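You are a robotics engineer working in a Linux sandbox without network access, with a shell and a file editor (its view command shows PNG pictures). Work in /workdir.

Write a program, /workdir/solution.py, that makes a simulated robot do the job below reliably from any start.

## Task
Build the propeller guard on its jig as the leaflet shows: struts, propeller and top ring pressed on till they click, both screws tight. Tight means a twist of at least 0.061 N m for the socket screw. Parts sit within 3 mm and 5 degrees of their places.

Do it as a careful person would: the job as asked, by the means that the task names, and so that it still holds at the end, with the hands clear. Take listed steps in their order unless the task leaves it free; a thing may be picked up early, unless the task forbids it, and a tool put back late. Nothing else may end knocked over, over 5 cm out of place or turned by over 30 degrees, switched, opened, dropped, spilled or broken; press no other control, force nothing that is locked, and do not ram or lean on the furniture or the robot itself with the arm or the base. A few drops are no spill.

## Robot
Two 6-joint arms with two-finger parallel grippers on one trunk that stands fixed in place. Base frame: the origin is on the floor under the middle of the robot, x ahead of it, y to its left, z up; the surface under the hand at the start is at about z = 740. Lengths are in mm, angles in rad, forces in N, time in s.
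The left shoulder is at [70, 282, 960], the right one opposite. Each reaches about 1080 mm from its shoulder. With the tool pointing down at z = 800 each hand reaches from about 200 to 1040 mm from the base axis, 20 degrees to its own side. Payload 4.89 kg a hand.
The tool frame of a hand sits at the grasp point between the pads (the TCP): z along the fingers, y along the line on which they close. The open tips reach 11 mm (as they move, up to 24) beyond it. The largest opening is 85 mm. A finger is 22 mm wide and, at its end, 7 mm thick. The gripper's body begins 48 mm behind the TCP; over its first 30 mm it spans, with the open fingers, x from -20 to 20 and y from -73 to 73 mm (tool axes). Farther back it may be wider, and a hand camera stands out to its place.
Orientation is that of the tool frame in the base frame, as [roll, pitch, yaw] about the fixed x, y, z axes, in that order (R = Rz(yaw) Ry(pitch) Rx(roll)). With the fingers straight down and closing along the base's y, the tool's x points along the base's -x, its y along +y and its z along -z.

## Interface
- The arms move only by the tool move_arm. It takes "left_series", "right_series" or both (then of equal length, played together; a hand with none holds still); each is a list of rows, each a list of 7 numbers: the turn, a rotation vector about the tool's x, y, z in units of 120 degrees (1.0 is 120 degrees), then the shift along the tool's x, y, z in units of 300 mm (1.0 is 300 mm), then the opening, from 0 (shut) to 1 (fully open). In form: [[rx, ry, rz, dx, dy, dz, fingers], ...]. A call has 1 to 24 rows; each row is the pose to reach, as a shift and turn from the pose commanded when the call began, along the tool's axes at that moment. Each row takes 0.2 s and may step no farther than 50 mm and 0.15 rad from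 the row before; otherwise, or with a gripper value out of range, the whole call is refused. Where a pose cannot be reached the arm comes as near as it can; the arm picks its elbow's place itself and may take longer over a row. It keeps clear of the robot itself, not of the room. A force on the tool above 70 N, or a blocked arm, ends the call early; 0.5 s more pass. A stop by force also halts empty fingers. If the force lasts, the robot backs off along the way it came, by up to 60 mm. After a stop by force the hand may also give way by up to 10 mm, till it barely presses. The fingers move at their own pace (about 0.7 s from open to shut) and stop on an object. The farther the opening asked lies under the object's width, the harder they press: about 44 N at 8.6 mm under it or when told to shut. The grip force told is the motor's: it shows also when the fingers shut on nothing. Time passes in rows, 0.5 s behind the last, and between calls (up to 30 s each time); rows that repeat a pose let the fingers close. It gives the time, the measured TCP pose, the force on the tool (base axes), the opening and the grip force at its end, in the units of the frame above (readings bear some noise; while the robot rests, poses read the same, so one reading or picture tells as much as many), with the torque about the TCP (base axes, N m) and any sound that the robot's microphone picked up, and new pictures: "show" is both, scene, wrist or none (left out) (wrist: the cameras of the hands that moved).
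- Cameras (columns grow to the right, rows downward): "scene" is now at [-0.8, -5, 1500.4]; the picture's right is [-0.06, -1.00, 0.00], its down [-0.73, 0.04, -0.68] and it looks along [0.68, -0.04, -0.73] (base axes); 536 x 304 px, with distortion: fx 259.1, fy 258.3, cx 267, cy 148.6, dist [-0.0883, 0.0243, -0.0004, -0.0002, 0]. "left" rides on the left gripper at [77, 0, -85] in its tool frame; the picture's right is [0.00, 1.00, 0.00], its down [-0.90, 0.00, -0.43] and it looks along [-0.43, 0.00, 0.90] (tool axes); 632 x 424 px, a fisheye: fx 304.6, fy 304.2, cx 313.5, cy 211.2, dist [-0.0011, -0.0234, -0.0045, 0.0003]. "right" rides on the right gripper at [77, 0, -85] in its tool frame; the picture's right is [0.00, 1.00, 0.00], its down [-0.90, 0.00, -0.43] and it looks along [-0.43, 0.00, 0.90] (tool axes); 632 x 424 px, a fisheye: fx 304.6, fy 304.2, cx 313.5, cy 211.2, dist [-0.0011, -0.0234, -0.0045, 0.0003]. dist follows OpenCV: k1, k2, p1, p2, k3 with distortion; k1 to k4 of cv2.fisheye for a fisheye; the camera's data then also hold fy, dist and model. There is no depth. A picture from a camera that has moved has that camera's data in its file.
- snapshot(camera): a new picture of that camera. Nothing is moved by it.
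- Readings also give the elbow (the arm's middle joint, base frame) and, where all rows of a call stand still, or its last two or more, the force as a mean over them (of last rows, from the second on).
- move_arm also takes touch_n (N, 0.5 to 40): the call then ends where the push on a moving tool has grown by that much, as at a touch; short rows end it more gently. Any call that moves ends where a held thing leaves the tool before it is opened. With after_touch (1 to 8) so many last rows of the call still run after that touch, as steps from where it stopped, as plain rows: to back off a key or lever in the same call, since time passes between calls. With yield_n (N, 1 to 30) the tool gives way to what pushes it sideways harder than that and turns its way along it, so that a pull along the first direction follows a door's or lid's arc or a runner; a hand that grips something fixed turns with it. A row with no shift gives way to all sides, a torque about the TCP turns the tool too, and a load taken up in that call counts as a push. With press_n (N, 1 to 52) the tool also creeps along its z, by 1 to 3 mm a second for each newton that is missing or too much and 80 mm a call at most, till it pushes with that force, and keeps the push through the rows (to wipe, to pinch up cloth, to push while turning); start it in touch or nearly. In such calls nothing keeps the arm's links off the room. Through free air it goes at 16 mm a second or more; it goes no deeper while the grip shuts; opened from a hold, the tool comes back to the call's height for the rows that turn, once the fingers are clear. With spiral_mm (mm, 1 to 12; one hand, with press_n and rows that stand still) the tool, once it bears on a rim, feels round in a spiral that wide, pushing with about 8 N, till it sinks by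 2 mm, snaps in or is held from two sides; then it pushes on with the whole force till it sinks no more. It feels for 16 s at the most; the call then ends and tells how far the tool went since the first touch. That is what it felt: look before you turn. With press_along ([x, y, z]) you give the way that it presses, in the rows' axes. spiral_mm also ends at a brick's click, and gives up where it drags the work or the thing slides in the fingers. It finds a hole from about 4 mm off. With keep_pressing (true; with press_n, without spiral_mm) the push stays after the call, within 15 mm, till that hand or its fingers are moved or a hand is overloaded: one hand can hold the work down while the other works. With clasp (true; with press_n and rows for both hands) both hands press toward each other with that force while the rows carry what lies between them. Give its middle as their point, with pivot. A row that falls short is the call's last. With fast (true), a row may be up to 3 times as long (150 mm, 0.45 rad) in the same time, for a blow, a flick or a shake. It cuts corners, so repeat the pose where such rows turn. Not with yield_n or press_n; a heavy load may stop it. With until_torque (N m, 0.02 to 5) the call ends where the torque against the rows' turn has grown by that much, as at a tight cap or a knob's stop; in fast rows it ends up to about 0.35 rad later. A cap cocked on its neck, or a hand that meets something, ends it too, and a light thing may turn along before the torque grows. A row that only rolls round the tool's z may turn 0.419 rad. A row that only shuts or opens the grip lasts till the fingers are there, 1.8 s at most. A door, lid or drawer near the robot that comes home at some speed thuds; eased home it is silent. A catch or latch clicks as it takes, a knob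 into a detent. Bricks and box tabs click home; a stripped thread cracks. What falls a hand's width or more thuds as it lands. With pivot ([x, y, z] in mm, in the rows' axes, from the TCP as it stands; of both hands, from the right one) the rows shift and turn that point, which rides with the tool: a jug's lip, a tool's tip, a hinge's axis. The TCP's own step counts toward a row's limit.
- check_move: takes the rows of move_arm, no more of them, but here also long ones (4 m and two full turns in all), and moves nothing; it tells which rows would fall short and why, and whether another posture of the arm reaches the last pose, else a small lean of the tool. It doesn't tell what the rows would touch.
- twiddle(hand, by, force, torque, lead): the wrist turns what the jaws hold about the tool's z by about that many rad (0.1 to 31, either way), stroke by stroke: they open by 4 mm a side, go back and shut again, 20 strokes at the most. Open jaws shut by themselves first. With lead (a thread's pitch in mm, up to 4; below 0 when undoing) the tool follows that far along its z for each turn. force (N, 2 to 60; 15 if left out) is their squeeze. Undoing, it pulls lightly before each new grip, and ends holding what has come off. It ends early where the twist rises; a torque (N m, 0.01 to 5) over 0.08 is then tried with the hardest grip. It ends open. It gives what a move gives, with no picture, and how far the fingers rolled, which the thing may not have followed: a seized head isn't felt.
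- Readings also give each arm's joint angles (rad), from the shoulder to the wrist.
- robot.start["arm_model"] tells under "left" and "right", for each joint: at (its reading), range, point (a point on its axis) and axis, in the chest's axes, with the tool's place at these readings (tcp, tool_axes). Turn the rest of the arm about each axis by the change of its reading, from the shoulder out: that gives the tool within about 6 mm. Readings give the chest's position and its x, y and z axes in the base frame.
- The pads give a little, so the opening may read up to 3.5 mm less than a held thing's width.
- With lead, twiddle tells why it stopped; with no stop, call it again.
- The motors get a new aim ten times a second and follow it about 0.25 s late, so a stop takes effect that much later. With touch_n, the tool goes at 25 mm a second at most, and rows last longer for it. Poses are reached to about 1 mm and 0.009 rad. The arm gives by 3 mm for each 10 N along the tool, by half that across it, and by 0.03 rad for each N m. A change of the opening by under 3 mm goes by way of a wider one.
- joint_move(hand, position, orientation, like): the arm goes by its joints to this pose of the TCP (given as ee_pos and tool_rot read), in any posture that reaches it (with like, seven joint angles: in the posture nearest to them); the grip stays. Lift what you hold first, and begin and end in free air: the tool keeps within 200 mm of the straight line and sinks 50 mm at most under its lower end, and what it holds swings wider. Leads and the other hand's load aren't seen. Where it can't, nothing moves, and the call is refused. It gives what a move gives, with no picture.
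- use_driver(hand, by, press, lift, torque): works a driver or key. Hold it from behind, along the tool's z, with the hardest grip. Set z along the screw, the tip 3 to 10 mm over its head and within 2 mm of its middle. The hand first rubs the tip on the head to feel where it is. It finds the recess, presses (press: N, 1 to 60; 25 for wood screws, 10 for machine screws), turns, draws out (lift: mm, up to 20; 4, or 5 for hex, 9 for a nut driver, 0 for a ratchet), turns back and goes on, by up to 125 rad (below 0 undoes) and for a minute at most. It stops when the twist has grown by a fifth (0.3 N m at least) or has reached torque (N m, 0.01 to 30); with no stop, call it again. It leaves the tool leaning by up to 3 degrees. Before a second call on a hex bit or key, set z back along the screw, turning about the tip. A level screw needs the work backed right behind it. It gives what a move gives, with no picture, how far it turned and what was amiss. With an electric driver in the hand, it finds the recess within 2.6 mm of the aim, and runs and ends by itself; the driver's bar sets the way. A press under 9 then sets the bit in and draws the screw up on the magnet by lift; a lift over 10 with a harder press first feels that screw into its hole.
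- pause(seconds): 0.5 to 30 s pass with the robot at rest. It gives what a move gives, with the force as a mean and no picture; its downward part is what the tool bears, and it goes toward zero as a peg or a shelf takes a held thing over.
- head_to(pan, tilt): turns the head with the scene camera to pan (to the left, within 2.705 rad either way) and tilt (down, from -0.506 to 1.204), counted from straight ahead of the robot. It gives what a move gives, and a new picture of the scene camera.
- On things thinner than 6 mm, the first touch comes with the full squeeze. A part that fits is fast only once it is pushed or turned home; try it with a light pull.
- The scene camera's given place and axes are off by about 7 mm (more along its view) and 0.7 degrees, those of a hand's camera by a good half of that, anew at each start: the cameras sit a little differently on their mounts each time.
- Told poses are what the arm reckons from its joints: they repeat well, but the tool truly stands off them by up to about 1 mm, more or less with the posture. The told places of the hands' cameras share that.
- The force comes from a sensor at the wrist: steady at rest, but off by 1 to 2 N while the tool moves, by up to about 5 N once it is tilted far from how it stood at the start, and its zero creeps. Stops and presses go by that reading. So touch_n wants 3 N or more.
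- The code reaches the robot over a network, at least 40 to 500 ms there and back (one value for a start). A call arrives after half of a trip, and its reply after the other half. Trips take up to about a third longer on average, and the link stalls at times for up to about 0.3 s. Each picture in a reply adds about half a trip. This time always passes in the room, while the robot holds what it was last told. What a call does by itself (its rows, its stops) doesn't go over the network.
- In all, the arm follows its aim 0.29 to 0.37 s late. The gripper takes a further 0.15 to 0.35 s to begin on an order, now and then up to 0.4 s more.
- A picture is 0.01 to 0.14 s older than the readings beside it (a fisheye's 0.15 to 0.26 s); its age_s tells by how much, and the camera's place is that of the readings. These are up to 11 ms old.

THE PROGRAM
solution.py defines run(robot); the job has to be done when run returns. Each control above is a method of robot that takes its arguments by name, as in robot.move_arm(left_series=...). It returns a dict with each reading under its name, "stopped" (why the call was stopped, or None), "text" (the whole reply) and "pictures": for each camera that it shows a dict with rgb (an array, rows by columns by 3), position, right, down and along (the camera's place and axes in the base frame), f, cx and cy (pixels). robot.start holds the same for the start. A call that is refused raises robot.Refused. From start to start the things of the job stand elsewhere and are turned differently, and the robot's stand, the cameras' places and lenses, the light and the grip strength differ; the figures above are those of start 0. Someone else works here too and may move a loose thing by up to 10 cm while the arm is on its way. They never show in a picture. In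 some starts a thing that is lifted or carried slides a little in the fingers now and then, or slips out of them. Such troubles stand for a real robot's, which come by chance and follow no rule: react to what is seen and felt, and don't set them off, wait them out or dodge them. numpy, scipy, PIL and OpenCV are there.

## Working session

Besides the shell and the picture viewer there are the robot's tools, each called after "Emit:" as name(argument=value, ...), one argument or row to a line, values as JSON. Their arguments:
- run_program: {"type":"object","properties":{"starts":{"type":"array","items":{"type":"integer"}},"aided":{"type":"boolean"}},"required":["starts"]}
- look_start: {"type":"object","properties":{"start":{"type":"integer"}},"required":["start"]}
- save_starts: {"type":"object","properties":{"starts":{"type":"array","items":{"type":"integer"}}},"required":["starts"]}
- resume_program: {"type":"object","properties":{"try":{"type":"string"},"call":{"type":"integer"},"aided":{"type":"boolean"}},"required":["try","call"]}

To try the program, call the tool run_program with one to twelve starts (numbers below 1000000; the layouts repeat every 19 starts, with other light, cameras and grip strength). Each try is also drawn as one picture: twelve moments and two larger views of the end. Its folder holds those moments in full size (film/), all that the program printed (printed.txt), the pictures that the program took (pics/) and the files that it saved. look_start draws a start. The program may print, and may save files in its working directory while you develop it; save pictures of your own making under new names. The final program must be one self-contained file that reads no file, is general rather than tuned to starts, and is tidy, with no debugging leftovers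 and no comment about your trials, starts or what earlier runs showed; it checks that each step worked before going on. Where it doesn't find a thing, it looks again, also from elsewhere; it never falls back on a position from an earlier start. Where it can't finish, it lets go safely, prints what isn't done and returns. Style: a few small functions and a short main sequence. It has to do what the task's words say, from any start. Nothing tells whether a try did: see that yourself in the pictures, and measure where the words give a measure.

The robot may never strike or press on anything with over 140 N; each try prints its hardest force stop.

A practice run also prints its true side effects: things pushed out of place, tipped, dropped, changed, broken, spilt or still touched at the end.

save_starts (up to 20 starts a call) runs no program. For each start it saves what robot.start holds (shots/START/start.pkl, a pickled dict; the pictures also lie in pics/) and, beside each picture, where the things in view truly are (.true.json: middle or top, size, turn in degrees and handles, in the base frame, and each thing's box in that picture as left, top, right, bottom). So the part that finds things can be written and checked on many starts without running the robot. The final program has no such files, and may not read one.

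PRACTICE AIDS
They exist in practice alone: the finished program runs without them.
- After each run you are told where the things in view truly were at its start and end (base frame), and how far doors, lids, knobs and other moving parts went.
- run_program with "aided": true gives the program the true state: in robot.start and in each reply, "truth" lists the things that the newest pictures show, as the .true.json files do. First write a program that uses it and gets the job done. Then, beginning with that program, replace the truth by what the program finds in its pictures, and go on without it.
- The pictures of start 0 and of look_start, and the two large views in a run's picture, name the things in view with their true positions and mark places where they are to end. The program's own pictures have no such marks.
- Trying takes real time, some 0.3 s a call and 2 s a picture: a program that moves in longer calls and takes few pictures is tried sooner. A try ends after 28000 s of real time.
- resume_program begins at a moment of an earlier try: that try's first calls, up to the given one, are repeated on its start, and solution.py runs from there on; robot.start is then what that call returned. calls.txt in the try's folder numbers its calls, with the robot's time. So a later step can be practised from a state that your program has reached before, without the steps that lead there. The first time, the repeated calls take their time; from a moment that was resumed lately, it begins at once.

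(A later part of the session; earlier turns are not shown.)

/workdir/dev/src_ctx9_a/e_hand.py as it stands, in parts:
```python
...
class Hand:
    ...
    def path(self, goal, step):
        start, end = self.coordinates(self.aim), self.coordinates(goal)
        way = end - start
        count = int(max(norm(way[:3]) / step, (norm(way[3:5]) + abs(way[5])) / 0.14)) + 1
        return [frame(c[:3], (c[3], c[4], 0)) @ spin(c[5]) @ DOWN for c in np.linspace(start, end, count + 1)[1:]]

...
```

View /tmp/m.png

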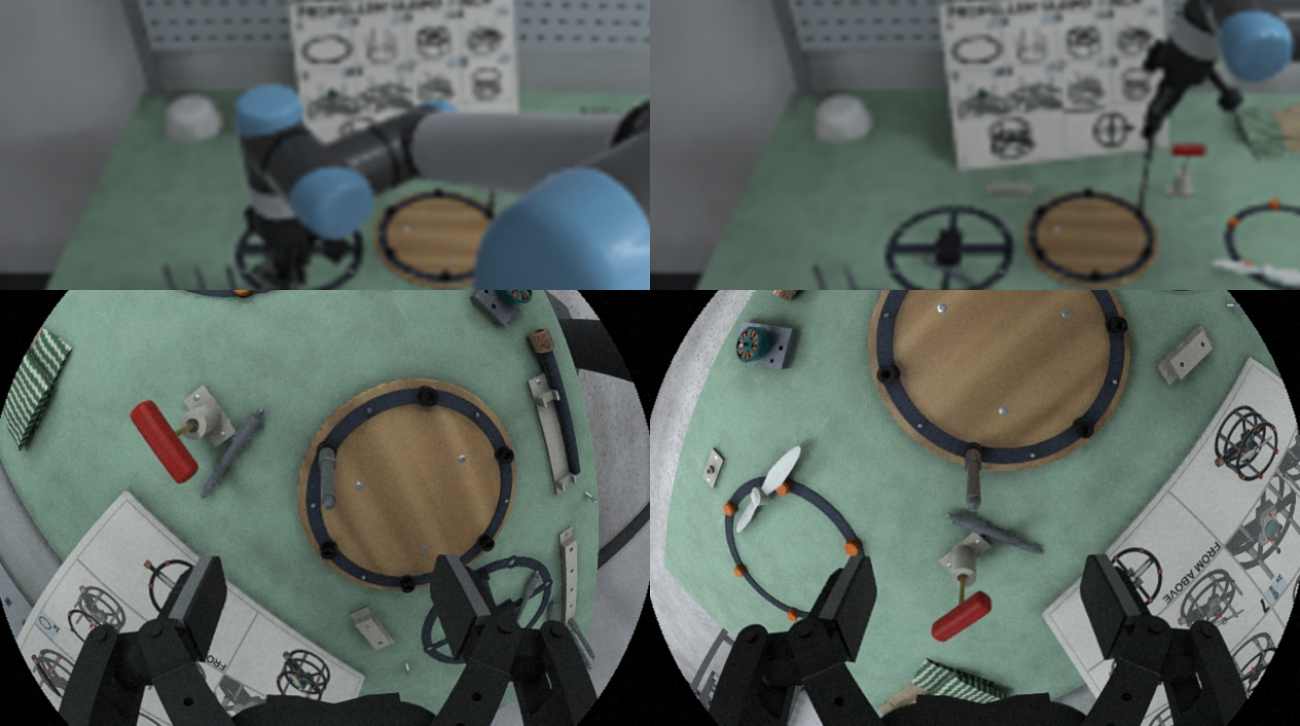

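```bash
cd /workdir/dev; cat > /tmp/x.py <<'E'
import pickle, numpy as np, cv2
import sys; sys.path.insert(0,'.')
from dbg import *
def load(run,n):
    f=open(f'/workdir/runs/{run}/log.pkl','rb'); return [pickle.load(f) for i in range(n)]
rows=[]
for run,idx,ps in (('043_start95',(122,128,129,130,137),((630,-216,750),)+((693,-164,752),)*3+((632,-213,752),)),('043_start111',(159,165,166,167,237),((701,-607,750),)+((700,-329,752),)*3+((704,-334,752),))):
    L=load(run,max(idx)+1); ims=[]
    for i,p in zip(idx,ps):
        t=[t for t in L[i]['truth'] if 'propeller' in t['name']]
        print(run,i,[{k:v for k,v in x.items() if k not in ('name','handles')} for x in t])
        d=L[i]; c=inv(d['pose']@d['mount'])@np.r_[p,1]
        r=np.hypot(*c[:2]); th=np.arctan2(r,c[2]); cx,cy=(np.array([313.5,211.2])+304.6*th*c[:2]/r).astype(int)
        im=np.pad(L[i]['rgb'][...,::-1],((80,80),(80,80),(0,0)))[cy+40:cy+120,cx+40:cx+120]
        ims.append(cv2.resize(im,(300,300),interpolation=cv2.INTER_CUBIC))
    rows.append(np.hstack(ims))
cv2.imwrite('/tmp/m.png',np.vstack(rows))
E
python - < /tmp/x.py 2>&1 | cut -c1-300; sed -n '160,192p' ../src/b_parts.py; cat dbg.py | head -30
```

```text
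043_start95 122 [{'centre': [630.0, -216.0, 748.0], 'size': [178.0, 20.0, 17.0], 'yaw': 179.0, 'tilt': 0, 'foot_top_z': [740.0, 757.0]}]
043_start95 128 [{'centre': [693.0, -164.0, 748.0], 'size': [178.0, 20.0, 17.0], 'yaw': 167.0, 'tilt': 180, 'foot_top_z': [740.0, 757.0]}]
043_start95 129 [{'centre': [693.0, -164.0, 748.0], 'size': [178.0, 20.0, 17.0], 'yaw': 167.0, 'tilt': 180, 'foot_top_z': [740.0, 757.0]}]
043_start95 130 [{'centre': [693.0, -164.0, 748.0], 'size': [178.0, 20.0, 17.0], 'yaw': 167.0, 'tilt': 180, 'foot_top_z': [740.0, 757.0]}]
043_start95 137 [{'centre': [632.0, -213.0, 748.0], 'size': [178.0, 20.0, 17.0], 'yaw': -134.0, 'tilt': 180, 'foot_top_z': [740.0, 757.0]}]
043_start111 159 [{'centre': [702.0, -608.0, 748.0], 'size': [178.0, 20.0, 17.0], 'yaw': 180.0, 'tilt': 0, 'foot_top_z': [740.0, 757.0]}]
043_start111 165 [{'centre': [701.0, -329.0, 748.0], 'size': [178.0, 20.0, 17.0], 'yaw': -109.0, 'tilt': 180, 'foot_top_z': [740.0, 757.0]}]
043_start111 166 [{'centre': [701.0, -329.0, 748.0], 'size': [178.0, 20.0, 17.0], 'yaw': -109.0, 'tilt': 180, 'foot_top_z': [740.0, 757.0]}]
043_start111 167 [{'centre': [701.0, -329.0, 748.0], 'size': [178.0, 20.0, 17.0], 'yaw': -109.0, 'tilt': 180, 'foot_top_z': [740.0, 757.0]}]
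043_start111 237 [{'centre': [705.0, -334.0, 748.0], 'size': [178.0, 20.0, 17.0], 'yaw': -108.0, 'tilt': 180, 'foot_top_z': [740.0, 757.0]}]
    + [Grasp((x, 0, 7), 40, 6, lean=lean, exact=False, cost=lean / 6) for x in (18, 0) for lean in range(105, 181, 15)],
    fallen=[lying(19.5, 12, 97)], turns=2, loose_turn=0.05, dark=False)
SCREW = Part(
    "screw", [rod(2.5, 0, 16), rod(4.25, 16, 21)],
    [(METAL, axis(4, 19, 6)), (GREEN, axis(-8, 29, 2))] + [(GREEN, sleeve(10, 2, 14, 2)[k::8]) for k in range(8)],
    [Grasp((0, 0, 18.5), 8.5, 10 - abs(lean) / 5, lean=lean, aside=aside, cost=abs(lean) / 8)
     for aside in (5, -5) for lean in (0, 12, -12, 24, -24, 36, -36)]
    + [Grasp((0, 0, 18.5), 8.5, 5, aside=5, exact=False, cost=6), Grasp((0, 0, 18.5), 8.5, 2.4, lean=-42, aside=-8.8, exact=False)]
    + [Grasp((0, 0, z), width, inset, lean=lean, aside=aside, skew=skew, tip=tip, exact=False,
             cost=9 + min(abs(skew), 45) / 15 + abs(tip) / 12)
       for z, width, inset, skews in ((18.5, 8.5, 2.4, (0, 15, -15, 30, -30)), (10.5, 21, 1.8, (90,))) for skew in skews
       for lean in (84, -84) for aside, tip in ((0, 0), (7, 0), (-7, 0), (-8, 10), (8, -10), (-9, 24), (9, -24))]
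    + [Grasp((0, 0, 5), 5, 1.5, lean=84 * side, aside=-7 * side, exact=False, cost=12) for side in (1, -1)],
    fallen=[lying(3.5, 10.5, 84)], face=[rod(3.9, 20.8, 21)], turns=24, drop=9.0, dark=False)
PROPELLER = Part(
    "propeller", [rod(10, 0, 13.2), rod(10, 13.2, 17.2, top=4.8)] + blades(),
    [(PALE, spokes((-55, -35, 0, 35, 55), (0,), 6)), (PALE, circle(6, 8, 8)), (PALE, spokes((-80, -65, 65, 80), (0,), 5)),
     (GREEN, spokes((-70, -45, 45, 70), (-17, 17), 5)), (GREEN, spokes((-95, 95), (0,), 5)),
     (GREEN, np.r_[spokes((-8, 8), (-17, 17), 8), axis(-7, 25, 2)])],
    [Grasp((0, 0, 7), 20, inset, turn=turn, cost=5 - inset + abs(turn) / 15) for inset in (5, 2) for turn in (0, 18, -18)]
    + [Grasp((0, 0, 11), 20, 2, turn=turn, cost=8 + abs(turn) / 30, exact=False) for turn in (0, 30, -30, 60, -60, 90)],
    rests=[np.eye(4)] + [frame((0, 0, 12), (roll, 0, 0)) @ shift(z=-7) for roll in (-0.45, 0.45)],
    fallen=[lying(10, 8.6), lying(11, 8.6, 143), lying(8.6, 8.6, 180)], turns=2, wobble=0.15, loose_turn=0.1, clicks=True,
    dark=False)
TOP_RING = Part(
    "top ring", BAND + [rod(7.9, 0, 13, x, y) for x, y in HOLES],
    [(DARK, circle(101, 1, 24)[np.arange(24) % 4 > 0]), (WARM, circle(101, 10, 6)), (GREEN, BESIDE_BAND)],
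    [Grasp((101, 0, 8.5), 15.8, 4.7, turn=turn) for turn in (90, 270)], turns=6, loose_turn=0.05, drop=4.0)
KEY = Part(
    "hex key", [rod(1.9, 0.3, 88), handle()],
    [(RED, spokes((-25, -12, 0, 12, 25), (-4, 4), 99)), (ANY, axis(60, 80, 3)),
     (GREEN, np.r_[spokes((-24, 0, 24), (-15, 15), 99), spokes((-38, 38), (0,), 99)])],
    [Grasp((0, 0, 95), 16, 24)]
from t8 import *
S.note=lambda *a:None; S.log_bench=lambda *a:None; S.log_fit=lambda *a:None
_L={}
def views(run,n):
    if run not in _L: _L.clear(); _L[run]=load(f'/workdir/runs/{run}/log.pkl')
    d=[d for d in load(f'/workdir/runs/{run}/bench.pkl') if d['views'][-1]+1==n][0]
    b,item=restore(d); b.last_grasp=None; return b,item,[mkview(_L[run][k]) for k in d['views']],d['reach']
def get(run,n):
    b,item,vs,reach=views(run,n); f=b.spot(item,vs,reach); item.pose,item.lost=f.pose,False; b.carve(vs); return b,item
def show(b,item,target):
    t=time.time(); p=Planner(b,item).aside(); print(item.part.name,item.middle().round(),'aside',p and (round(p.cost,1),p.hand.name,p.grasp.point,p.grasp.lean,p.grasp.skew,p.grasp.tip))
    if p:
        h=Hold(b,item,p); pl=Planner(b,item).resting_place(h,target); o=target is not None and Planner(b,item).direct(target,pl)
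        print('   place',apply(pl,item.part.middle).round(),np.degrees(tilt_of(pl)).round(),o and (round(o.cost,1),o.hand.name),'t %.1f'%(time.time()-t))
def why(b,item,n=12):
    P_=Planner(b,item); rows=[]
    for g in item.part.grasps:
      for h in b.hands:
        for turn in np.arange(item.part.turns)*2*np.pi/item.part.turns:
            tool=item.pose@spin(turn)@g.tool
            if tilt_of(tool@DOWN)>0.95: continue
            hp=hand_points(g); pts=apply(tool,hp); bad=pts[:,2]<=P_.margins[-1][1][tuple(b.cells(pts).T)]
            po=h.posture(raised(tool,LOW))
            rows.append((bad.sum()+max(po[1]-806,0)+100*(abs(po[2])>2.85),g.point,g.turn,g.lean,g.skew,g.tip,h.name,'lean %.2f'%tilt_of(tool@DOWN),round(h.posture(tool)[1]),np.round(po[1:],1),bad.sum(),(pts[bad].mean(0).round(),hp[bad].mean(0).round()) if bad.any() else ''))
    for r in sorted(rows,key=lambda r:r[0])[:n]: print(*r[1:])
```

View /tmp/m.png

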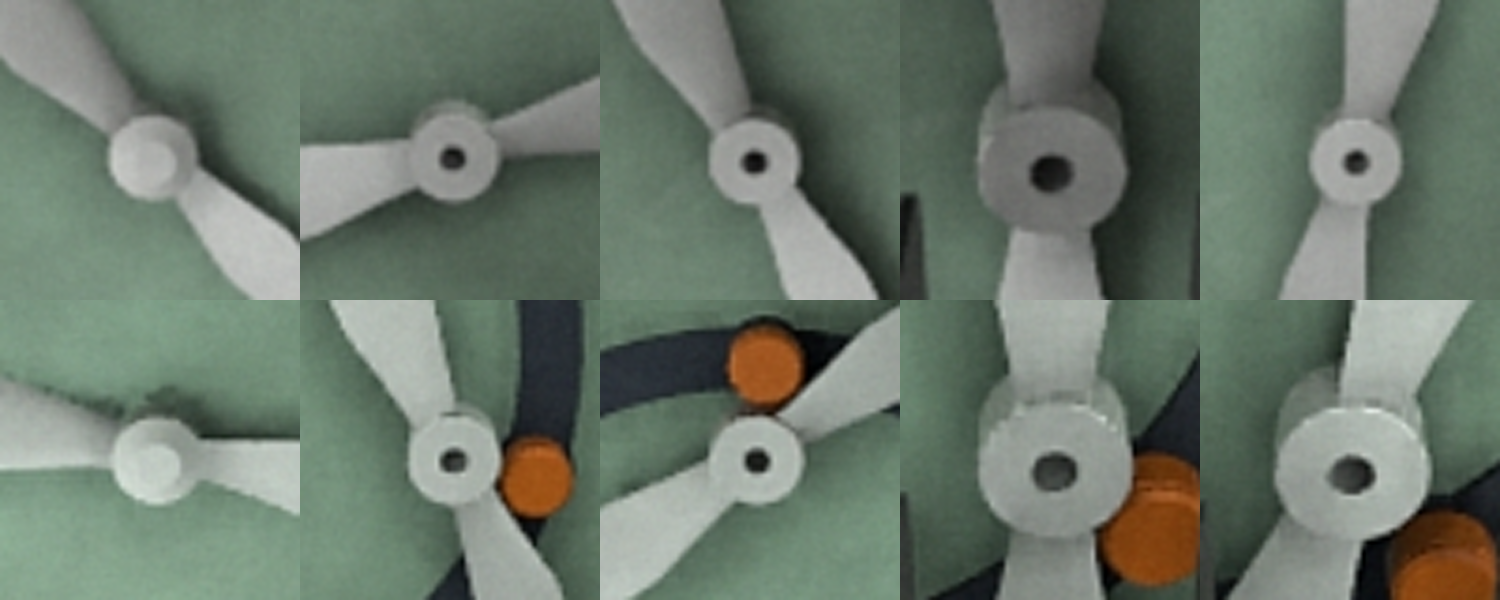

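```bash
cd /workdir; cat src/c_sight.py | sed -n 1,337p; sed -n 1,60p src/b_parts.py | grep -n "class Grasp" -A32
```

```text
# ---------------------------------------------------------------- pictures

def ramp(values, low, high):
    return np.clip((values - low) / (high - low), 0, 1)


def colour_classes(rgb):
    """How much each pixel belongs to each class, judged against the green of the table in the same picture."""
    red, green, blue = np.log(cv2.GaussianBlur(rgb.astype(np.float32), (0, 0), 0.8) + 8).transpose(2, 0, 1)
    hues = np.dstack([red - green, blue - green, green])
    bright = hues[green > np.log(60)]
    table = np.median(bright[bright[:, :2].sum(1) < np.percentile(bright[:, :2].sum(1), 15)], 0)
    table = np.median(bright[norm(bright[:, :2] - table[:2], axis=1) < 0.06], 0)
    red, blue, light = (hues - table).transpose(2, 0, 1)
    thing, warm = ramp(np.hypot(red, blue), 0.045, 0.12), ramp(red - blue, 0.2, 0.35)
    dark = ramp(-light, 0.3, 0.55)
    plain, teal = thing * (1 - warm), ramp(-red, 0.03, 0.15)
    metal = plain * (1 - cv2.dilate(cv2.blur(teal, (3, 3)), np.ones((9, 9))))
    grey = ramp(-light, 0.12, 0.28) * ramp(light, -0.95, -0.75)
    red = ramp(red, 0.5, 0.9) * ramp(blue, -0.3, -0.1)
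    classes = [1 - thing, thing, metal, plain * dark, plain * grey, plain * (1 - dark), warm * (1 - red), teal, red]
    return np.dstack(classes).astype(np.float16)


def contrast(slopes, _=None):
    """Strength of colour edges; a change toward green or away from it counts most."""
    return norm(slopes, axis=-1) + 2 * np.abs(slopes @ (-0.5, 1, -0.5))


def brightening(slopes, _):
    return slopes @ (0.6, 0.6, 0.3)


def hue_change(slopes, colours):
    """Strength of colour edges that hardly heeds shadows."""
    along = (colours + 8) / norm(colours + 8, axis=-1, keepdims=True)
    light = (slopes * along).sum(-1, keepdims=True)
    return 0.2 * np.abs(light[..., 0]) + 6 * norm(slopes - light * along, axis=-1)


def camera_pose(picture):
    pose = shift(*picture["position"])
    pose[:3, :3] = Rotation.from_matrix(np.c_[picture["right"], picture["down"], picture["along"]]).as_matrix()
    return pose


class View:
    """A picture with its camera. `blind` marks the pixels that show only the fingers or the rim of the lens."""

    def __init__(self, picture, hand=None):
        self.fisheye, self.distortion = picture["model"] == "fisheye", np.array(picture["dist"])
        self.focal, self.centre = np.array([picture["f"], picture["fy"]]), np.array([picture["cx"], picture["cy"]])
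        self.image = cv2.GaussianBlur(picture["rgb"].astype(np.float32), (0, 0), 0.7)
        self.colours, self.grain = colour_classes(picture["rgb"]), np.median(contrast(np.diff(self.image[::4], axis=1)))
        self.blind, self.trust = np.zeros(self.image.shape[:2], np.uint8), np.ones(self.image.shape[:2], np.float16)
        self.pose = hand.pose @ hand.mount if hand else camera_pose(picture)
        self.number = len(LOG) - 1  #dbg
        if hand:
            self.tool = hand.pose
            self.blind = self.cover([apply(hand.pose, b) for b in hand_boxes(hand.width, hand.width)])[::2, ::2].copy()
            self.blind[norm(np.indices(self.blind.shape)[::-1].transpose(1, 2, 0) - self.centre, axis=2) > 305] = 1

    def pixels(self, local):
        """Pixels of points given in the camera's frame."""
        radius = np.hypot(local[:, 0], local[:, 1]) + 1e-9
        angle = np.minimum(np.arctan2(radius, local[:, 2]), 1.4)
        ray, terms = (angle, self.distortion) if self.fisheye else (np.tan(angle), self.distortion[:2])
        return local[:, :2] * (ray * np.polyval([*terms[::-1], 1], ray * ray) / radius)[:, None] * self.focal + self.centre

    def project(self, points):
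        return self.pixels(apply(inv(self.pose), points))

    def index(self, pixels):
        """Rows and columns of these pixels, and which of them show the scene."""
        exact = np.rint(pixels).astype(int)
        column, row = np.clip(exact, 3, np.array(self.blind.shape[::-1]) - 4).T
        return row, column, (column == exact[:, 0]) & (row == exact[:, 1]) & (self.blind[row, column] == 0)

    def brightness(self, points):
        return np.median(self.image[self.index(self.project(points))[:2]]) + 1

    def contours(self, pieces):
        """Points along the contour of each convex piece, a few pixels apart."""
        to_camera = inv(self.pose)
        for piece in pieces:
            local = apply(to_camera, piece)
            if local[:, 2].min() > 3:
                hull = cv2.convexHull((300 * local[:, :2] / local[:, 2:]).astype(np.float32), returnPoints=False)[:, 0]
                corners, pixels = piece[hull], self.pixels(local[hull])
                counts = np.maximum(norm(np.roll(pixels, -1, 0) - pixels, axis=1) // 4, 1).astype(int)
                steps = np.repeat((np.roll(corners, -1, 0) - corners) / counts[:, None], counts, 0)
                yield corners[0] + np.cumsum(steps, 0)

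    def cover(self, pieces):
        """Mask of the pieces, at twice the size of the picture."""
        mask = np.zeros(np.array(self.blind.shape) * 2, np.uint8)
        for contour in self.contours(pieces):
            cv2.fillPoly(mask, [np.rint(self.project(contour) * 16 + 4).astype(np.int32)], 1, shift=3)
        return mask

    def without(self, things):
        """A copy in which these known things, given as (colour, pieces), count as free room.
        What they hide is better judged from other views."""
        view = copy(self)
        view.colours, view.trust = self.colours.copy(), self.trust.copy()
        for colour, pieces in things:
            cover = self.cover(pieces)
            if colour != WARM:
                view.trust[cover[::2, ::2] > 0] = 0.1
            mask = cv2.dilate(cover, np.ones((11, 11), np.uint8))[::2, ::2] > 0
            here, known = view.colours[mask], self.colours[mask, colour, None]
            here[:, DARK:] *= 1 - 0.6 * known
            here[:, ANY:DARK] *= 1 - known if colour == WARM else 0.3
            here[:, GREEN] = np.maximum(here[:, GREEN], known[:, 0])
            view.colours[mask] = here
        return view

    def outline(self, pieces, clutter):
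        """Points on the free silhouette of the pieces, with their pixels and outward normals."""
        contours = list(self.contours(pieces)) or [np.zeros((2, 3))]
        starts, ends = np.concatenate(contours), np.concatenate([np.roll(c, -1, 0) for c in contours])
        points, along = (starts + ends) / 2, self.project(ends) - self.project(starts)
        pixels, lengths = self.project(points), norm(along, axis=1)
        normals = along[:, ::-1] * (1, -1) / (lengths[:, None] + 1e-9)
        mask, keep = self.cover(pieces) | clutter, np.diff(np.cumsum(np.minimum(lengths, 2)) // 2, prepend=0) > 0
        for distance in (1.2, 2.5):
            keep &= self.index(pixels + distance * normals)[2]
            column, row = np.clip(np.rint(2 * (pixels + distance * normals) + 0.5).astype(int), 0,
                                  np.array(mask.shape[::-1]) - 1).T
            keep &= mask[row, column] == 0
        return points[keep], pixels[keep], normals[keep]

    def edges(self, pixels, normals, reach, measure):
        """How far along each normal the strongest near edge lies, and whether there is one."""
        steps = np.arange(-reach - 1, reach + 1.01, 0.5)
        spots = (pixels[:, None] + normals[:, None] * steps[:, None]).astype(np.float32)
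        profile = cv2.remap(self.image, spots[..., 0], spots[..., 1], cv2.INTER_LINEAR, borderMode=cv2.BORDER_REPLICATE)
        slope, steps = measure(profile[:, 2:] - profile[:, :-2], profile[:, 1:-1]), steps[2:-2]
        before, here, after = slope[:, :-2], slope[:, 1:-1], slope[:, 2:]
        peaks = (here >= before) & (here >= after) & (here > 3 + 1.5 * self.grain)
        strength = np.where(peaks, here * np.exp(-(steps / reach) ** 2 / 2), 0)
        best = np.arange(len(pixels)), strength.argmax(1)
        fine = (before - after)[best] / np.minimum((before - 2 * here + after)[best], -1e-6)
        return steps[best[1]] + 0.25 * np.clip(fine, -1, 1), strength[best] > 0


def fit_edges(part, views, poses, spread, reaches, others=()):
    """Finds the parameters for which the part's silhouette lies on edges in the views. `poses(x)` gives the pose of
    the part and of each camera. Returns the parameters and, for each view, the share of the silhouette that fits."""
    x, clutter = np.zeros(len(spread)), [view.cover(others) for view in views]
    for reach in reaches:
        pose, cameras = poses(x)
        matches, counts = [], []
        measure = brightening if part.dark else hue_change if part.face or part.fallen and tilt_of(pose) > 1 else contrast
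        pieces = part.face if part.face and tilt_of(pose) < 0.3 else part.pieces
        for view, camera, mask in zip(views, cameras, clutter):
            points, pixels, normals = view.outline([apply(view.pose @ inv(camera) @ pose, p) for p in pieces], mask)
            points = apply(camera @ inv(view.pose), points)
            offsets, found = view.edges(pixels, normals, reach, measure) if len(points) else ([], np.zeros(0, bool))
            matches.append((apply(inv(pose), points[found]), (pixels + normals * np.c_[offsets])[found], normals[found]))
            counts.append(max(len(points), 12))

        def misfits(x):
            pose, cameras = poses(x)
            return [((view.pixels(apply(inv(camera) @ pose, points)) - pixels) * normals).sum(1)
                    for view, camera, (points, pixels, normals) in zip(views, cameras, matches)]

        for _ in range(4):
            misfit = np.concatenate(misfits(x))
            slopes = np.stack([np.concatenate(misfits(x + 1e-3 * step)) - misfit for step in np.diag(spread)], 1) / 1e-3
            weighted = slopes.T / (1 + (misfit / max(reach / 5, 0.5)) ** 2)
            x = x - spread * np.linalg.solve(weighted @ slopes + np.eye(len(x)), weighted @ misfit + x / spread)
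    return x, [np.sum(np.abs(misfit) < 0.8) / count for misfit, count in zip(misfits(x), counts)]


def refine(part, pose, views, spread, reaches=FINE, pivot=None, others=()):
    """The pose near this one that fits the views best, and the share of the silhouette that fits.
    `spread` is the doubt in shift and turn about the pivot; each camera may be off a little, too."""
    if part is SCREW and tilt_of(pose) > 1:
        return match_screw(pose, views)
    pivot = shift(*apply(pose, part.middle)) if pivot is None else pivot
    cameras, local = [view.pose for view in views], inv(pivot) @ pose

    def poses(x):
        return pivot @ frame(x[:3], x[3:6]) @ local, [shift(*d) @ c for d, c in zip(x[6:].reshape(-1, 3), cameras)]

    play = 0.15 if len(views) > 1 else 1e-3
    x, shares = fit_edges(part, views, poses, np.r_[spread, [play] * 3 * len(views)], reaches, others)
    return poses(x)[0], np.mean(shares)


def colours_at(views, points):
    """Colour classes at these points; near views count more. A thing has to show in most views, free room in some."""
    total, weights, count = np.zeros((len(points), RED + 1), np.float32), np.full(len(points), 1e-3, np.float32), np.float32(0)
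    for view in views:
        local = apply(inv(view.pose), points).astype(np.float32)
        row, column, seen = view.index(view.pixels(local))
        weight = seen * view.trust[row, column] * (1e5 / (local * local).sum(1)) ** 2
        total += view.colours[row, column] * weight[:, None]
        weights, count = weights + weight, count + seen
    means, proof = total / weights[:, None], np.minimum(count / (1 + (len(views) > 2)), 1)
    return np.c_[np.minimum(1.5 * means[:, GREEN], 1), means[:, ANY:] ** 2 * proof[:, None]]


def match_screw(pose, views):
    """A lying screw shows only as a blob of metal: finds the place and heading at which its shape fits that best."""
    for step, span in ((2.0, np.pi), (0.7, 0.3), (0.3, 0.15)):
        pivot = shift(*apply(pose, SCREW.middle))
        changes = np.array(list(product(np.arange(-4, 5) * step, np.arange(-4, 5) * step, np.linspace(-span, span, 21))))
        turns, score = Rotation.from_euler("z", changes[:, 2:]).as_matrix(), 1.0
        for metal, points in SCREW_BLOB:
            points = apply(inv(pivot) @ rolled_level(pose), points[:, [0, 2, 1]])
            spots = points @ turns.swapaxes(1, 2) + (pivot[:3, 3] + changes * (1, 1, 0))[:, None]
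            seen = colours_at(views, spots.reshape(-1, 3))[:, METAL].reshape(len(changes), -1).mean(1)
            score = score * (seen if metal else 1 - seen)
        x, y, yaw = changes[score.argmax()] if step > 1 else changes[score >= 0.97 * score.max()].mean(0)
        pose = pivot @ shift(x, y) @ spin(yaw) @ inv(pivot) @ pose
    return pose, score.max()


def swing_key(pose, views):
    """The key's pose, swung about its handle to where its golden shaft shows best."""
    poses = [pose @ frame((0, 0, 95), (angle, 0, 0)) @ shift(z=-95) for angle in np.arange(0, 2 * np.pi, 0.03)]
    shafts = np.concatenate([apply(pose, spokes((-2, 0, 2), (0,), z)) for pose in poses for z in range(0, 80, 4)])
    return poses[colours_at(views, shafts)[:, WARM].reshape(len(poses), -1).sum(1).argmax()]


def cradle_outward(pose, views):
    """The middle ring's pose, or that turned by half: whichever has the black cradle on its rim in the right place."""
    foot, lead = apply(pose, spokes((-9, -3, 3, 9), (-104, -101, -98, 98, 101, 104), 3)), 0.0
    for view in views:
        row, column, seen = view.index(view.project(foot))
        blue = np.log(view.image[row, column, 2] + 5).reshape(4, 2, 3).mean((0, 2))
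        lead += seen.all() * (blue[1] - blue[0])
    note("cradle", lead) #dbg
    return pose if lead > 0 else pose @ spin(np.pi)


class Area:
    """A rectangle of the table as several views show it, in which parts can be searched for."""

    def __init__(self, views, low, high, cell):
        self.views, self.cell, self.layers = views, cell, {}
        self.grid = np.stack(np.meshgrid(*[np.arange(a, b, cell) for a, b in zip(low, high)], indexing="ij"), 2)

    def layer(self, height):
        level = round(height / 4) * 4
        if level not in self.layers:
            flat = self.grid.reshape(-1, 2)
            colours = colours_at(self.views, np.c_[flat, np.full(len(flat), TABLE + level)])
            self.layers[level] = np.ascontiguousarray(255.9 * colours.T, np.uint8).reshape(-1, *self.grid.shape[:2])
        return self.layers[level]

    def scores(self, part, pose):
        """Likeness of the part, turned and raised as in this pose, over each cell."""
        rows, columns = self.grid.shape[:2]
        score = np.ones((rows, columns), np.float32)
        for colour, points in part.marks:
            total = np.zeros_like(score)
            for x, y, z in apply(pose, points):
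                i, j = round(x / self.cell), round(y / self.cell)
                if abs(i) < rows and abs(j) < columns:
                    total[max(-i, 0):rows - max(i, 0), max(-j, 0):columns - max(j, 0)] += \
                        self.layer(z)[colour, max(i, 0):rows + min(i, 0), max(j, 0):columns + min(j, 0)]
            score *= total / (255 * len(points))
        return score ** (1 / 3) * 0.9 + cv2.GaussianBlur(score, (0, 0), 1.5) ** (1 / 3) * 0.1

    def search(self, part, count=1, rests=None, taken=False):
        """The likeliest places of the part on the table, but for the cells that are taken: for each one, its likeness
        and the poses worth a closer fit."""
        poses = []
        for rest in rests or part.rests:
            span = 2 * np.pi / (part.turns if tilt_of(rest) < 1 else 1)
            steps = 1 if span < 0.3 else int(span * part.radius / (2.5 * self.cell)) + 1
            poses.append([spin(yaw) @ rest for yaw in np.arange(steps) * span / steps])
        best, which = np.zeros((2, len(poses), *self.grid.shape[:2]), np.float32)
        for r, turned in enumerate(poses):
            for k, pose in enumerate(turned):
                score = self.scores(part, pose)
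                which[r][score > best[r]] = k
                np.maximum(best[r], score, out=best[r])
        best *= np.logical_not(taken)
        for _ in range(count):
            top, spot = best.max(), self.grid[np.unravel_index(best.argmax(), best.shape)[1:]]
            near = norm(self.grid - spot, axis=2) < 25
            cells = [np.unravel_index((scores * near).argmax(), near.shape) for scores in best]
            yield top, [shift(*self.grid[cell], TABLE) @ poses[r][int(which[r][cell])]
                        for r, cell in enumerate(cells) if best[r][cell] >= 0.85 * top]
            best[:, near] = 0

    def rummage(self, part, count, fixtures, skyline):
        """As `search`, but for a part that may lie in any way and on anything: the best of many guesses are varied.
        It is hardly to be found within the fixtures or high over the skyline; both are maps of heights."""
        levels = np.arange(-4, 172, 4)
        volume = np.stack([self.layer(z) for z in levels], 3) / np.float32(255)
        volume[ANY:] *= np.where(levels < (fixtures + 8 * (fixtures > 0))[..., None], 0.2, 1).astype(np.float32)
        volume[ANY:, [0, -1]] = volume[ANY:, :, [0, -1]] = volume[ANY:, ..., [0, -1]] = 0
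        borne = (levels < cv2.dilate(skyline, np.ones((13, 13)))[..., None] + 18).ravel()
        origin, pitch, random = np.r_[self.grid[0, 0], TABLE - 4], np.r_[self.cell, self.cell, 4], np.random.default_rng(0)

        def likeness(turns, middles):
            score, lies, matrices = 1.0, False, turns.as_matrix().astype(np.float32)
            for colour, points in part.marks:
                spots = matrices @ np.float32(points - part.middle).T + (middles - origin)[..., None]
                cells = np.rint(spots.T / pitch[:, None]).astype(np.int32).swapaxes(0, 1)
                cells = np.ravel_multi_index(tuple(cells), volume.shape[1:], mode="clip")
                score = score * (0.02 + 0.98 * volume[colour].ravel()[cells].mean(0))
                lies = lies | (borne[cells].any(0) & (colour != GREEN))
            return score ** (1 / 3) * np.where(lies, 1, 0.5)

        def guesses(number):
            rests = Rotation.from_matrix([rest[:3, :3] for rest in part.rests + part.fallen])
            yaw, roll = (Rotation.from_rotvec(random.uniform(0, 2 * np.pi, (number, 1)) * (0, 0, 1)) for _ in range(2))
            lean = Rotation.from_rotvec(random.normal(size=(number, 3)) * random.uniform(0, 0.6, (number, 1)))
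            turns = lean * yaw * rests[random.integers(len(rests), size=number)] * roll
            spots = np.c_[np.unravel_index(np.searchsorted(odds, random.uniform(0, odds[-1], number)), volume.shape[1:])]
            middles = origin + spots * pitch - turns.apply(random.choice(marks, number) - part.middle)
            best = np.argsort(-likeness(turns, middles))[:12]
            return np.c_[turns[best].as_rotvec(), middles[best]]

        colour, marks = part.marks[0]
        odds = np.cumsum(volume[colour] ** 3 * gaussian_filter(volume[GREEN], (5, 5, 0)) ** 2, dtype=float)
        poses = np.concatenate([guesses(20000) for _ in range(12)])
        for spread in np.geomspace(6, 0.7, 14):
            steps = random.normal(0, spread, (len(poses), 60, 6)) * np.linspace(0, 1, 60)[:, None]
            turns = (Rotation.from_rotvec(steps[..., :3].reshape(-1, 3) * 1.5 / part.radius)
                     * Rotation.from_rotvec(np.repeat(poses[:, :3], 60, 0)))
            middles = (poses[:, None, 3:] + steps[..., 3:]).reshape(-1, 3)
            scores = likeness(turns, middles).reshape(-1, 60)
            poses = np.c_[turns.as_rotvec(), middles][scores.argmax(1) + 60 * np.arange(len(poses))]
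        scores = scores.max(1)
        for _ in range(count):
            best = poses[scores.argmax()]
            yield scores.max(), [frame(best[3:], best[:3]) @ shift(*-part.middle)]
            scores[norm(poses[:, 3:] - best[3:], axis=1) < 15] = 0
26:class Grasp:
27-    """A pinch at a point of a part, `inset` behind the fingertips and `aside` from the middle of the pads.
28-    One that is not `exact` serves only to move the part; a `skew` one turns the part as the fingers shut."""
29-    point: tuple
30-    width: float
31-    inset: float
32-    turn: float = 0.0
33-    lean: float = 0.0
34-    aside: float = 0.0
35-    skew: float = 0.0
36-    tip: float = 0.0
37-    cost: float = 0.0
38-    exact: bool = True
39-
40-    def __post_init__(self):
41-        turn, lean, skew, tip = np.radians((self.turn, self.lean, self.skew, self.tip))
42-        self.opening = min(self.width + 12 + 12 * abs(np.sin(2 * skew)), 85)
43-        self.tool = (shift(*self.point) @ spin(turn) @ frame(turn=(0, lean, 0)) @ spin(skew) @ frame(turn=(0, tip, 0))
44-                     @ DOWN @ shift(-self.aside, 0, self.inset - fingertip(self.width)))
45-
46-
47-@dataclass(eq=False)
48-class Part:
49-    """`pieces` are convex. `marks` are points with the colour that shows there. `rests` are the ways in which
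50-    it stands or lies over the table, tipped by `wobble` or so, and `fallen` those after a fall. It looks the
51-    same after 1 / `turns` of a turn. It may be let go `drop` over its seat. Of a part that mirrors the table, only
52-    the `face` has an outline while it stands."""
53-    name: str
54-    pieces: list
55-    marks: list
56-    grasps: list = field(default_factory=list)
57-    rests: list = field(default_factory=lambda: [np.eye(4)])
58-    fallen: list = field(default_factory=list)
```

```bash
cd /workdir/runs; grep "^\[" 043_start98/notes.txt | sed -n '/DROP 9/,$p' | cut -c1-150 | grep -v anchor | head -120
```

```text
[80] DROP 9 motor clamp 0.16 [ -81.97 -100.21  173.2 ]
[80] TROUBLE dropped on purpose
[84]    spot motor clamp [ 669.   -228.55  761.35] 0.15 0.85 4
[86] shows tube [ 762.6 -167.2  805.5] 0.79 [-0.28 -0.63  0.52] [2.19 3.48 2.69]
[88]    spot motor clamp [ 669.18 -228.55  761.28] 0.11 0.72 2
[88] plan motor clamp right 3.33 (0, 0, 23) -15 14.91 15.0
[89] take motor clamp [ 669.  -229.2  761.1] 0.84 [-0.14 -0.6  -0.15]
[89] grip motor clamp 34.9 [ 0.   0.2 -0.7] [ 0.13 -0.22 -0.32]
[90] held motor clamp [ 762.4 -101.   845.7] 0.83 0.83 0.82 [0.16 0.03 0.31] [ 0.07  0.15 -0.59]
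[90] touch motor clamp True -0.29 [-1.6  0.4  1.3] 
[92] shows motor clamp [ 763.6 -101.2  826.9] 0.83 [ 0.46 -0.61 -0.35] [ 1.57 -3.75 -4.06]
[92] STATE 10 370
[94]    spot screw [682.45  45.41 743.65] 84.0 0.52 2
[94] plan screw right 11.47 (0, 0, 18.5) -84 10.0 aside
[95] take screw [683.2  45.  743.7] 1.0 [ 0.57 -0.48  0.  ]
[95] grip screw 8.0 [-0.5  0.2  0.3] [ 0.22  0.01 -0.  ]
[97]    spot screw [ 702.61 -306.13  743.65] 84.0 0.54 2
[97] plan screw right 2.27 (0, 0, 18.5) -42 42.0 aside
[98] take screw [ 702.6 -305.8  743.7] 1.0 [0.17 0.33 0.  ]
[98] grip screw 8.0 [0.7 1.  0.3] [ 0.22 -0.04 -0.06]
[100]    spot screw [ 703.44 -307.43  750.49] 0.02 0.78 2
[100] plan screw right 2.55 (0, 0, 18.5) 0 0.02 0.0
[101] take screw [ 703.1 -307.3  750.5] 1.0 [-0.37  0.11 -0.03]
[101] grip screw 8.0 [-0.3  0.1  0.6] [-0.44  0.25 -0.48]
[101] DROP 10 screw 0.44 [ 33.33  -1.41 169.  ]
[101] TROUBLE dropped on purpose
[105]    spot screw [ 826.7  -130.47  751.64] 84.0 0.6 4
[105] rake screw None
[107] shows motor clamp [ 763.4 -101.2  826.9] 0.86 [ 0.41 -0.73 -0.31] [-5.15 -7.18 -5.39]
[111]    spot screw [ 826.13 -130.83  751.63] 84.0 0.75 4
[111] rake screw None
[113]    spot screw [898.35 189.1  750.52] 0.02 0.77 2
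[113] plan screw left 7.79 (0, 0, 18.5) -12 12.02 12.0
[114] take screw [898.4 189.1 750.5] 1.0 [0.09 0.05 0.01]
[114] grip screw 8.0 [-0.6  1.2 -0.3] [-0.14  0.45 -0.28]
[115] touch screw True 3.22 [-0.4  0.6 -0.2] 
[117] shows screw [ 792.  -100.5  815.4] 0.91 [-0.13  0.24 -0.07] [ 0.18 -0.2  -0.  ]
[117] STATE 11 483
[121]    spot screw [ 826.77 -129.71  751.65] 84.0 0.81 4
[121] rake screw None
[141]    spot screw [ 827.05 -130.68  751.63] 84.0 0.61 4
[141] rake screw None
[143]    spot screw [ 818.72 -201.71  750.5 ] 0.01 0.13 2
[143]    spot screw [ 842.31 -185.36  750.5 ] 0.01 0.08 2
[145]    spot screw [874.9  -84.91 750.48] 0.03 0.22 4
[145]    spot screw [ 875.38 -115.34  750.48] 0.02 0.14 4
[145]    spot screw [ 726.14 -208.94  750.49] 0.02 0.12 4
[145] inspect failed screw [ 822.64 -203.34  750.52]
[147]    spot screw [ 667.62 -163.11  750.5 ] 0.02 0.16 2
[147]    spot screw [ 653.62 -136.51  750.49] 0.01 0.11 2
[149]    spot screw [ 769.37 -210.62  770.88] 47.65 0.18 4
[149]    spot screw [ 748.37 -217.75  758.49] 0.01 0.14 4
[149]    spot screw [ 774.29 -217.22  750.49] 0.02 0.1 4
[149] inspect failed screw [ 655.43 -141.65  750.51]
[169]    spot screw [ 826.83 -130.58  751.65] 84.0 0.71 4
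[169] rake screw None
[171]    spot screw [ 870.7  -139.15  750.49] 0.02 0.13 2
[173]    spot screw [ 778.41 -211.25  757.88] 37.74 0.31 4
[173]    spot screw [ 800.19 -206.41  758.49] 0.04 0.23 4
[173]    spot screw [808.19   1.84 762.61] 22.99 0.23 4
[173] inspect failed screw [ 872.52 -129.86  750.48]
[175]    spot screw [649.2  -70.11 750.53] 0.02 0.1 2
[175]    spot screw [667.57 -36.7  750.51] 0.02 0.09 2
[177]    spot screw [ 703.42 -194.17  769.97] 8.5 0.26 4
[177]    spot screw [ 667.74 -169.66  750.5 ] 0.01 0.15 4
[177]    spot screw [742.91  16.75 750.5 ] 0.02 0.14 4
[177] inspect failed screw [652.76 -58.72 750.47]
[177] plan screw right 8.5 (0, 0, 18.5) 0.0 0.0 aside
[178] take screw [ 789.8 -100.9  819.4] 0.75 [-2.37 -0.23 -0.12]
[178] grip screw 8.0 [-0.2  0.1 -0.2] [0.19 0.01 0.05]
[182]    spot screw [ 793.52 -211.62  777.91] 159.83 0.4 4
[182]    spot screw [ 766.46 -169.42  840.72] 14.46 0.32 4
[182]    spot screw [ 711.48 -395.43  758.53] 0.01 0.3 4
[182] inspect failed screw [ 703.83 -306.7   836.5 ]
[182] plan motor clamp right 0.0 (0, 0, 23) 0 0.0 aside
[183] take motor clamp [ 763.1 -100.   827.2] 0.03 [-0.08  0.59 -0.01]
[183] TROUBLE the motor clamp is not where it was
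[187]    spot motor clamp [ 694.45 -211.57  759.13] 96.92 0.12 4
[187]    spot motor clamp [ 670.87 -206.68  777.74] 96.83 0.12 4
[187]    spot motor clamp [ 727.52 -239.01  880.97] 23.81 0.11 4
[187] inspect failed motor clamp [ 763.17 -100.59  827.25]
[189] shows tube [ 761.2 -166.3  805.3] 0.07 [-1.64  0.29  0.31] [-15.27 -12.91  -0.31]
[191] shows tube [ 763.1 -164.1  806.5] 0.08 [0.26 2.46 1.54] [15.28 -3.21 -0.73]
[193] shows middle ring [ 760.3 -100.3  800.5] 0.04 [-2.82  0.18  2.01] [-9.24 -3.29  2.31]
[195] shows middle ring [ 762.3 -101.   800.4] 0.05 [-0.8  -0.53  1.94] [-16.36 -11.73 -12.67]
[199] cradle -0.41
[199] cradle 1.44
[199]    spot middle ring [ 683.35 -301.89  800.51] 5.1 0.14 4
[199] inspect failed middle ring [ 763.17 -100.59  798.5 ]
[215] cradle -2.26
[215] cradle 2.65
[215] cradle -2.26
[215] cradle 2.65
[219] cradle 2.08
[219]    spot middle ring [ 688.13 -218.72  796.27] 2.46 0.01 4
[219] inspect failed middle ring [ 763.17 -100.59  756.  ]
[235] cradle 1.27
[235] cradle -0.27
[235] cradle 1.27
[235] cradle -0.27
[239] cradle 1.48
[239] cradle 0.31
[239]    spot middle ring [ 683.3  -302.04  800.26] 5.11 0.16 4
[239]    spot middle ring [ 692.96 -289.37  755.6 ] 1.08 0.03 4
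[239] inspect failed middle ring [ 763.17 -100.59  756.  ]
[239] FAILED 12 no middle ring can be found and taken
[241]    spot hex key [ 883.74 -272.54  796.35] 0.01 0.45 2
[241] plan hex key right 0.24 (0, 0, 95) 0.0 0.01 0.0
[242] take hex key [ 883.5 -272.8  796.3] 0.87 [-0.21 -0.28 -0.03]
[242] grip hex key 15.7 [ 1.3 -0.4  0.2] [ 0.05 -0.46 -0.09]
[242] DROP key -0.28 [ 120.63 -172.21  251.1 ]
[242] TROUBLE dropped on purpose
[246]    spot hex key [ 887.67 -270.35  796.33] 0.03 0.68 4
[248] shows middle ring [760.2 -99.9 800.3] 0.03 [-2.88  0.59  1.75] [-13.64  -7.25   7.17]
[250] shows middle ring [761.6 -99.4 799.4] 0.04 [-1.51  0.95  0.91] [-31.4   -8.02 -28.57]
[252]    spot hex key [ 887.81 -270.19  796.34] 0.04 0.56 2
[252] plan hex key right 1.25 (0, 0, 95) 0.0 0.04 0.0
[253] take hex key [ 887.9 -270.1  796.3] 0.81 [ 0.1   0.07 -0.07]
[253] grip hex key 15.7 [-0.6  0.4  0.4] [ 0.38  0.03 -0.26]
[255] held hex key [ 887.7 -270.4  956. ] 0.75 0.75 0.91 [-0.09  0.11  0.35] [-1.28  0.86  1.38]
```

```bash
cd /workdir/runs; grep "^\[" 043_start102/notes.txt | sed -n '/DROP 11/,$p' | cut -c1-130 | grep -v "anchor\|  spot.* 0\.[012][0-9]* [24]$" | head -70; echo; grep "^\[" 043_start111/notes.txt | sed -n '/DROP key/,/STATE 12/p' | cut -c1-130 | grep -v "anchor" | head -30
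```

```text
[77] DROP 11 screw 0.2 [ 34.24  33.54 168.9 ]
[77] TROUBLE dropped on purpose
[81] inspect failed screw [702.48 -65.39 895.39]
[83] shows screw [692.5 -99.9 815.5] 0.78 [ 0.04  0.3  -0.  ] [0.24 0.16 0.01]
[103]    spot screw [ 551.84 -131.76  752.76] 28.08 0.3 4
[103] inspect failed screw [ 663.46 -100.24  759.  ]
[107] inspect failed screw [574.29 -22.35 750.49]
[111] inspect failed screw [767.44  -7.08 750.5 ]
[131] inspect failed screw [ 663.46 -100.24  759.  ]
[133] plan screw right 7.21 (0, 0, 18.5) -42 41.99 aside
[134] take screw [546.5 -97.2 750.5] 0.06 [0.03 0.49 0.01]
[134] TROUBLE the screw is not where it was
[138] inspect failed screw [546.5  -97.72 750.49]
[140] shows screw [ 692.6 -100.2  815.5] 0.88 [ 0.09  0.05 -0.05] [0.18 0.12 0.02]
[144] inspect failed screw [558.08 -46.16 750.51]
[164]    spot screw [770.78 -10.42 758.47] 0.01 0.33 4
[164] inspect failed screw [ 663.46 -100.24  759.  ]
[168] inspect failed screw [ 576.51 -182.09  750.49]
[172]    spot screw [ 690.33 -181.16  799.56] 34.32 0.4 4
[172] inspect failed screw [ 556.67 -143.59  750.5 ]
[192] inspect failed screw [ 663.46 -100.24  759.  ]
[196] inspect failed screw [547.34 -93.12 750.51]
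[200] inspect failed screw [768.92  -5.93 750.51]
[200] plan screw right 8.5 (0, 0, 18.5) 0.0 0.0 aside
[201] take screw [ 690.9 -100.1  819.4] 0.7 [-1.54  0.1  -0.06]
[201] grip screw 8.2 [0.5 0.2 0.6] [-0.21  0.1   0.1 ]
[203]    spot screw [ 532.8  -270.56  750.5 ] 0.03 0.83 2
[203] plan motor clamp right 0.0 (0, 0, 23) 0 0.0 aside
[204] take motor clamp [ 663.8 -100.6  827.5] 0.91 [ 0.38 -0.38  0.25]
[204] grip motor clamp 34.7 [ 0.1 -0.9  0.6] [ 0.34  0.11 -0.15]
[206]    spot motor clamp [ 514.83 -334.89  761.43] 0.09 0.63 2
[206] plan tube right 2.09 (0, 0, -15) 90 0.0 aside
[207] take tube [ 663.7 -165.1  805.2] 0.64 [0.22 1.1  0.18]
[207] grip tube 15.6 [-0.7  0.3  1.1] [-0.06 -0.12 -0.02]
[209]    spot tube [ 546.28 -609.66  750.18] 88.37 0.78 2
[209] plan middle ring right 0.08 (0, 0, 9) 0 0.0 aside
[210] take middle ring [ 663.9 -100.4  798.8] 0.82 [ 0.44 -0.13  0.35]
[210] grip middle ring 72.2 [-0.6 -0.1  1.3] [-0.17  0.13 -0.31]
[212] cradle -0.34
[212] cradle 0.52
[212] cradle 1.13
[212]    spot middle ring [632.28 187.54 748.12] 0.16 0.86 2
[212] TROUBLE a screw may have fallen into the guard
[216]    spot screw [ 702.01 -182.13  853.92] 28.86 0.34 4
[216] inspect failed screw [ 663.46 -100.24  759.  ]
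[218] cradle -0.4
[218] cradle -1.35
[218] cradle -0.7
[218]    spot middle ring [632.06 187.44 748.12] 0.17 0.87 2
[218] plan middle ring right 0.48 (0, 0, 9) 0 0.17 0.0
[219] take middle ring [632.5 187.3 748.8] 0.95 [ 0.41 -0.16  0.65]
[219] grip middle ring 72.2 [0.6 0.1 1.1] [ 0.02 -0.   -0.22]
[220] held middle ring [ 663.7 -100.7  881.4] 0.93 0.93 0.93 [-0.14  0.04  0.43] [ 0.87 -0.72 -0.16]
[220] touch middle ring True 0.57 [-0.6 -0.3  0. ] 
[222] shows middle ring [ 663.6 -100.1  798.9] 0.77 [0.1  0.17 0.43] [ 2.63 -0.47 -0.26]
[224]    spot tube [ 546.25 -609.94  750.16] 88.51 0.79 2
[224] plan tube right 2.3 (0, 0, -15) 90 1.49 0.0
[225] take tube [ 546.5 -610.   750.1] 0.66 [ 0.3  -0.02 -0.04]
[225] grip tube 15.6 [-0.2  0.   1. ] [0.04 0.09 0.04]
[226] held tube [ 662.5 -165.8  830.5] 0.56 0.56 0.74 [-0.07  0.43  0.03] [ 0.06 -0.55  4.29]
[226] touch tube True 5.19 [-0.6  0.2  0.9] 
[227] held tube [ 664.2 -166.7  805.1] 0.62 0.46 0.89 [-0.04 -0.63  5.1 ] [ 0.2  -1.06  7.13]
[229] shows tube [ 663.8 -166.3  805.6] 0.77 [ 0.39 -0.11  0.6 ] [ 3.96 -4.91  1.02]
[231]    spot motor clamp [ 515.06 -334.76  761.43] 0.15 0.6 2
[231] plan motor clamp right 0.07 (0, 0, 23) 0 0.15 0.0
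[232] take motor clamp [ 514.8 -335.1  761.5] 0.93 [-0.29 -0.38  0.05]
[232] grip motor clamp 34.7 [-0.1  0.  -0.1] [ 0.13  0.3  -0.06]
[233] held motor clamp [663.1 -99.5 847.2] 0.84 0.84 0.69 [ 0.03  0.06 -0.31] [-0.01  0.02 -2.8 ]
[233] touch motor clamp True 0.39 [ 0.1 -0.2  0.8] 
[235] shows motor clamp [663.4 -99.9 827.6] 0.87 [0.09 0.38 0.35] [ 2.51 -6.08 -1.57]

[88] DROP key -0.07 [ 121.12 -171.94  251.8 ]
[88] TROUBLE dropped on purpose
[92]    spot hex key [ 847.38 -356.43  768.17] 86.28 0.13 4
[92]    spot hex key [ 847.16 -310.76  796.35] 0.01 0.13 4
[92]    spot hex key [ 814.8  -305.13  767.63] 86.38 0.1 4
[92] inspect failed hex key [ 883.94 -322.12  956.65]
[112]    spot hex key [ 863.39 -302.87  818.76] 24.72 0.2 4
[112]    spot hex key [ 810.24 -295.25  837.96] 62.19 0.14 4
[112]    spot hex key [ 797.63 -277.08  858.36] 71.14 0.1 4
[112] inspect failed hex key [ 762.98 -149.96  799.85]
[114]    spot hex key [ 852.02 -320.71  796.35] 0.01 0.19 2
[114]    spot hex key [ 851.3  -300.3   796.35] 0.02 0.13 2
[114]    spot hex key [ 857.97 -352.69  796.35] 0.01 0.1 2
[116]    spot hex key [ 855.   -315.33  796.34] 0.01 0.13 4
[116]    spot hex key [ 854.1  -355.44  776.02] 86.32 0.12 4
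[116]    spot hex key [ 822.55 -305.37  775.43] 86.71 0.08 4
[116] inspect failed hex key [ 863.52 -325.29  796.34]
[136]    spot hex key [ 807.32 -295.48  841.44] 54.25 0.14 4
[136]    spot hex key [ 887.93 -311.47  880.31] 131.68 0.14 4
[136]    spot hex key [ 869.12 -312.46  796.34] 0.02 0.06 4
[136] inspect failed hex key [ 762.98 -149.96  799.85]
[138]    spot hex key [ 856.46 -313.25  796.36] 0.01 0.3 2
[138] plan hex key right 1.23 (0, 0, 95) 0.0 0.01 0.0
[138] TROUBLE something is in the way
[140]    spot hex key [ 857.68 -311.53  796.36] 0.02 0.28 2
[140] plan hex key right 2.23 (0, 0, 95) 0.0 0.02 0.0
[140] TROUBLE something is in the way
[142]    spot hex key [ 859.96 -311.24  796.36] 0.01 0.35 2
[142] plan hex key right 3.23 (0, 0, 95) 0.0 0.01 0.0
[142] TROUBLE something is in the way
```

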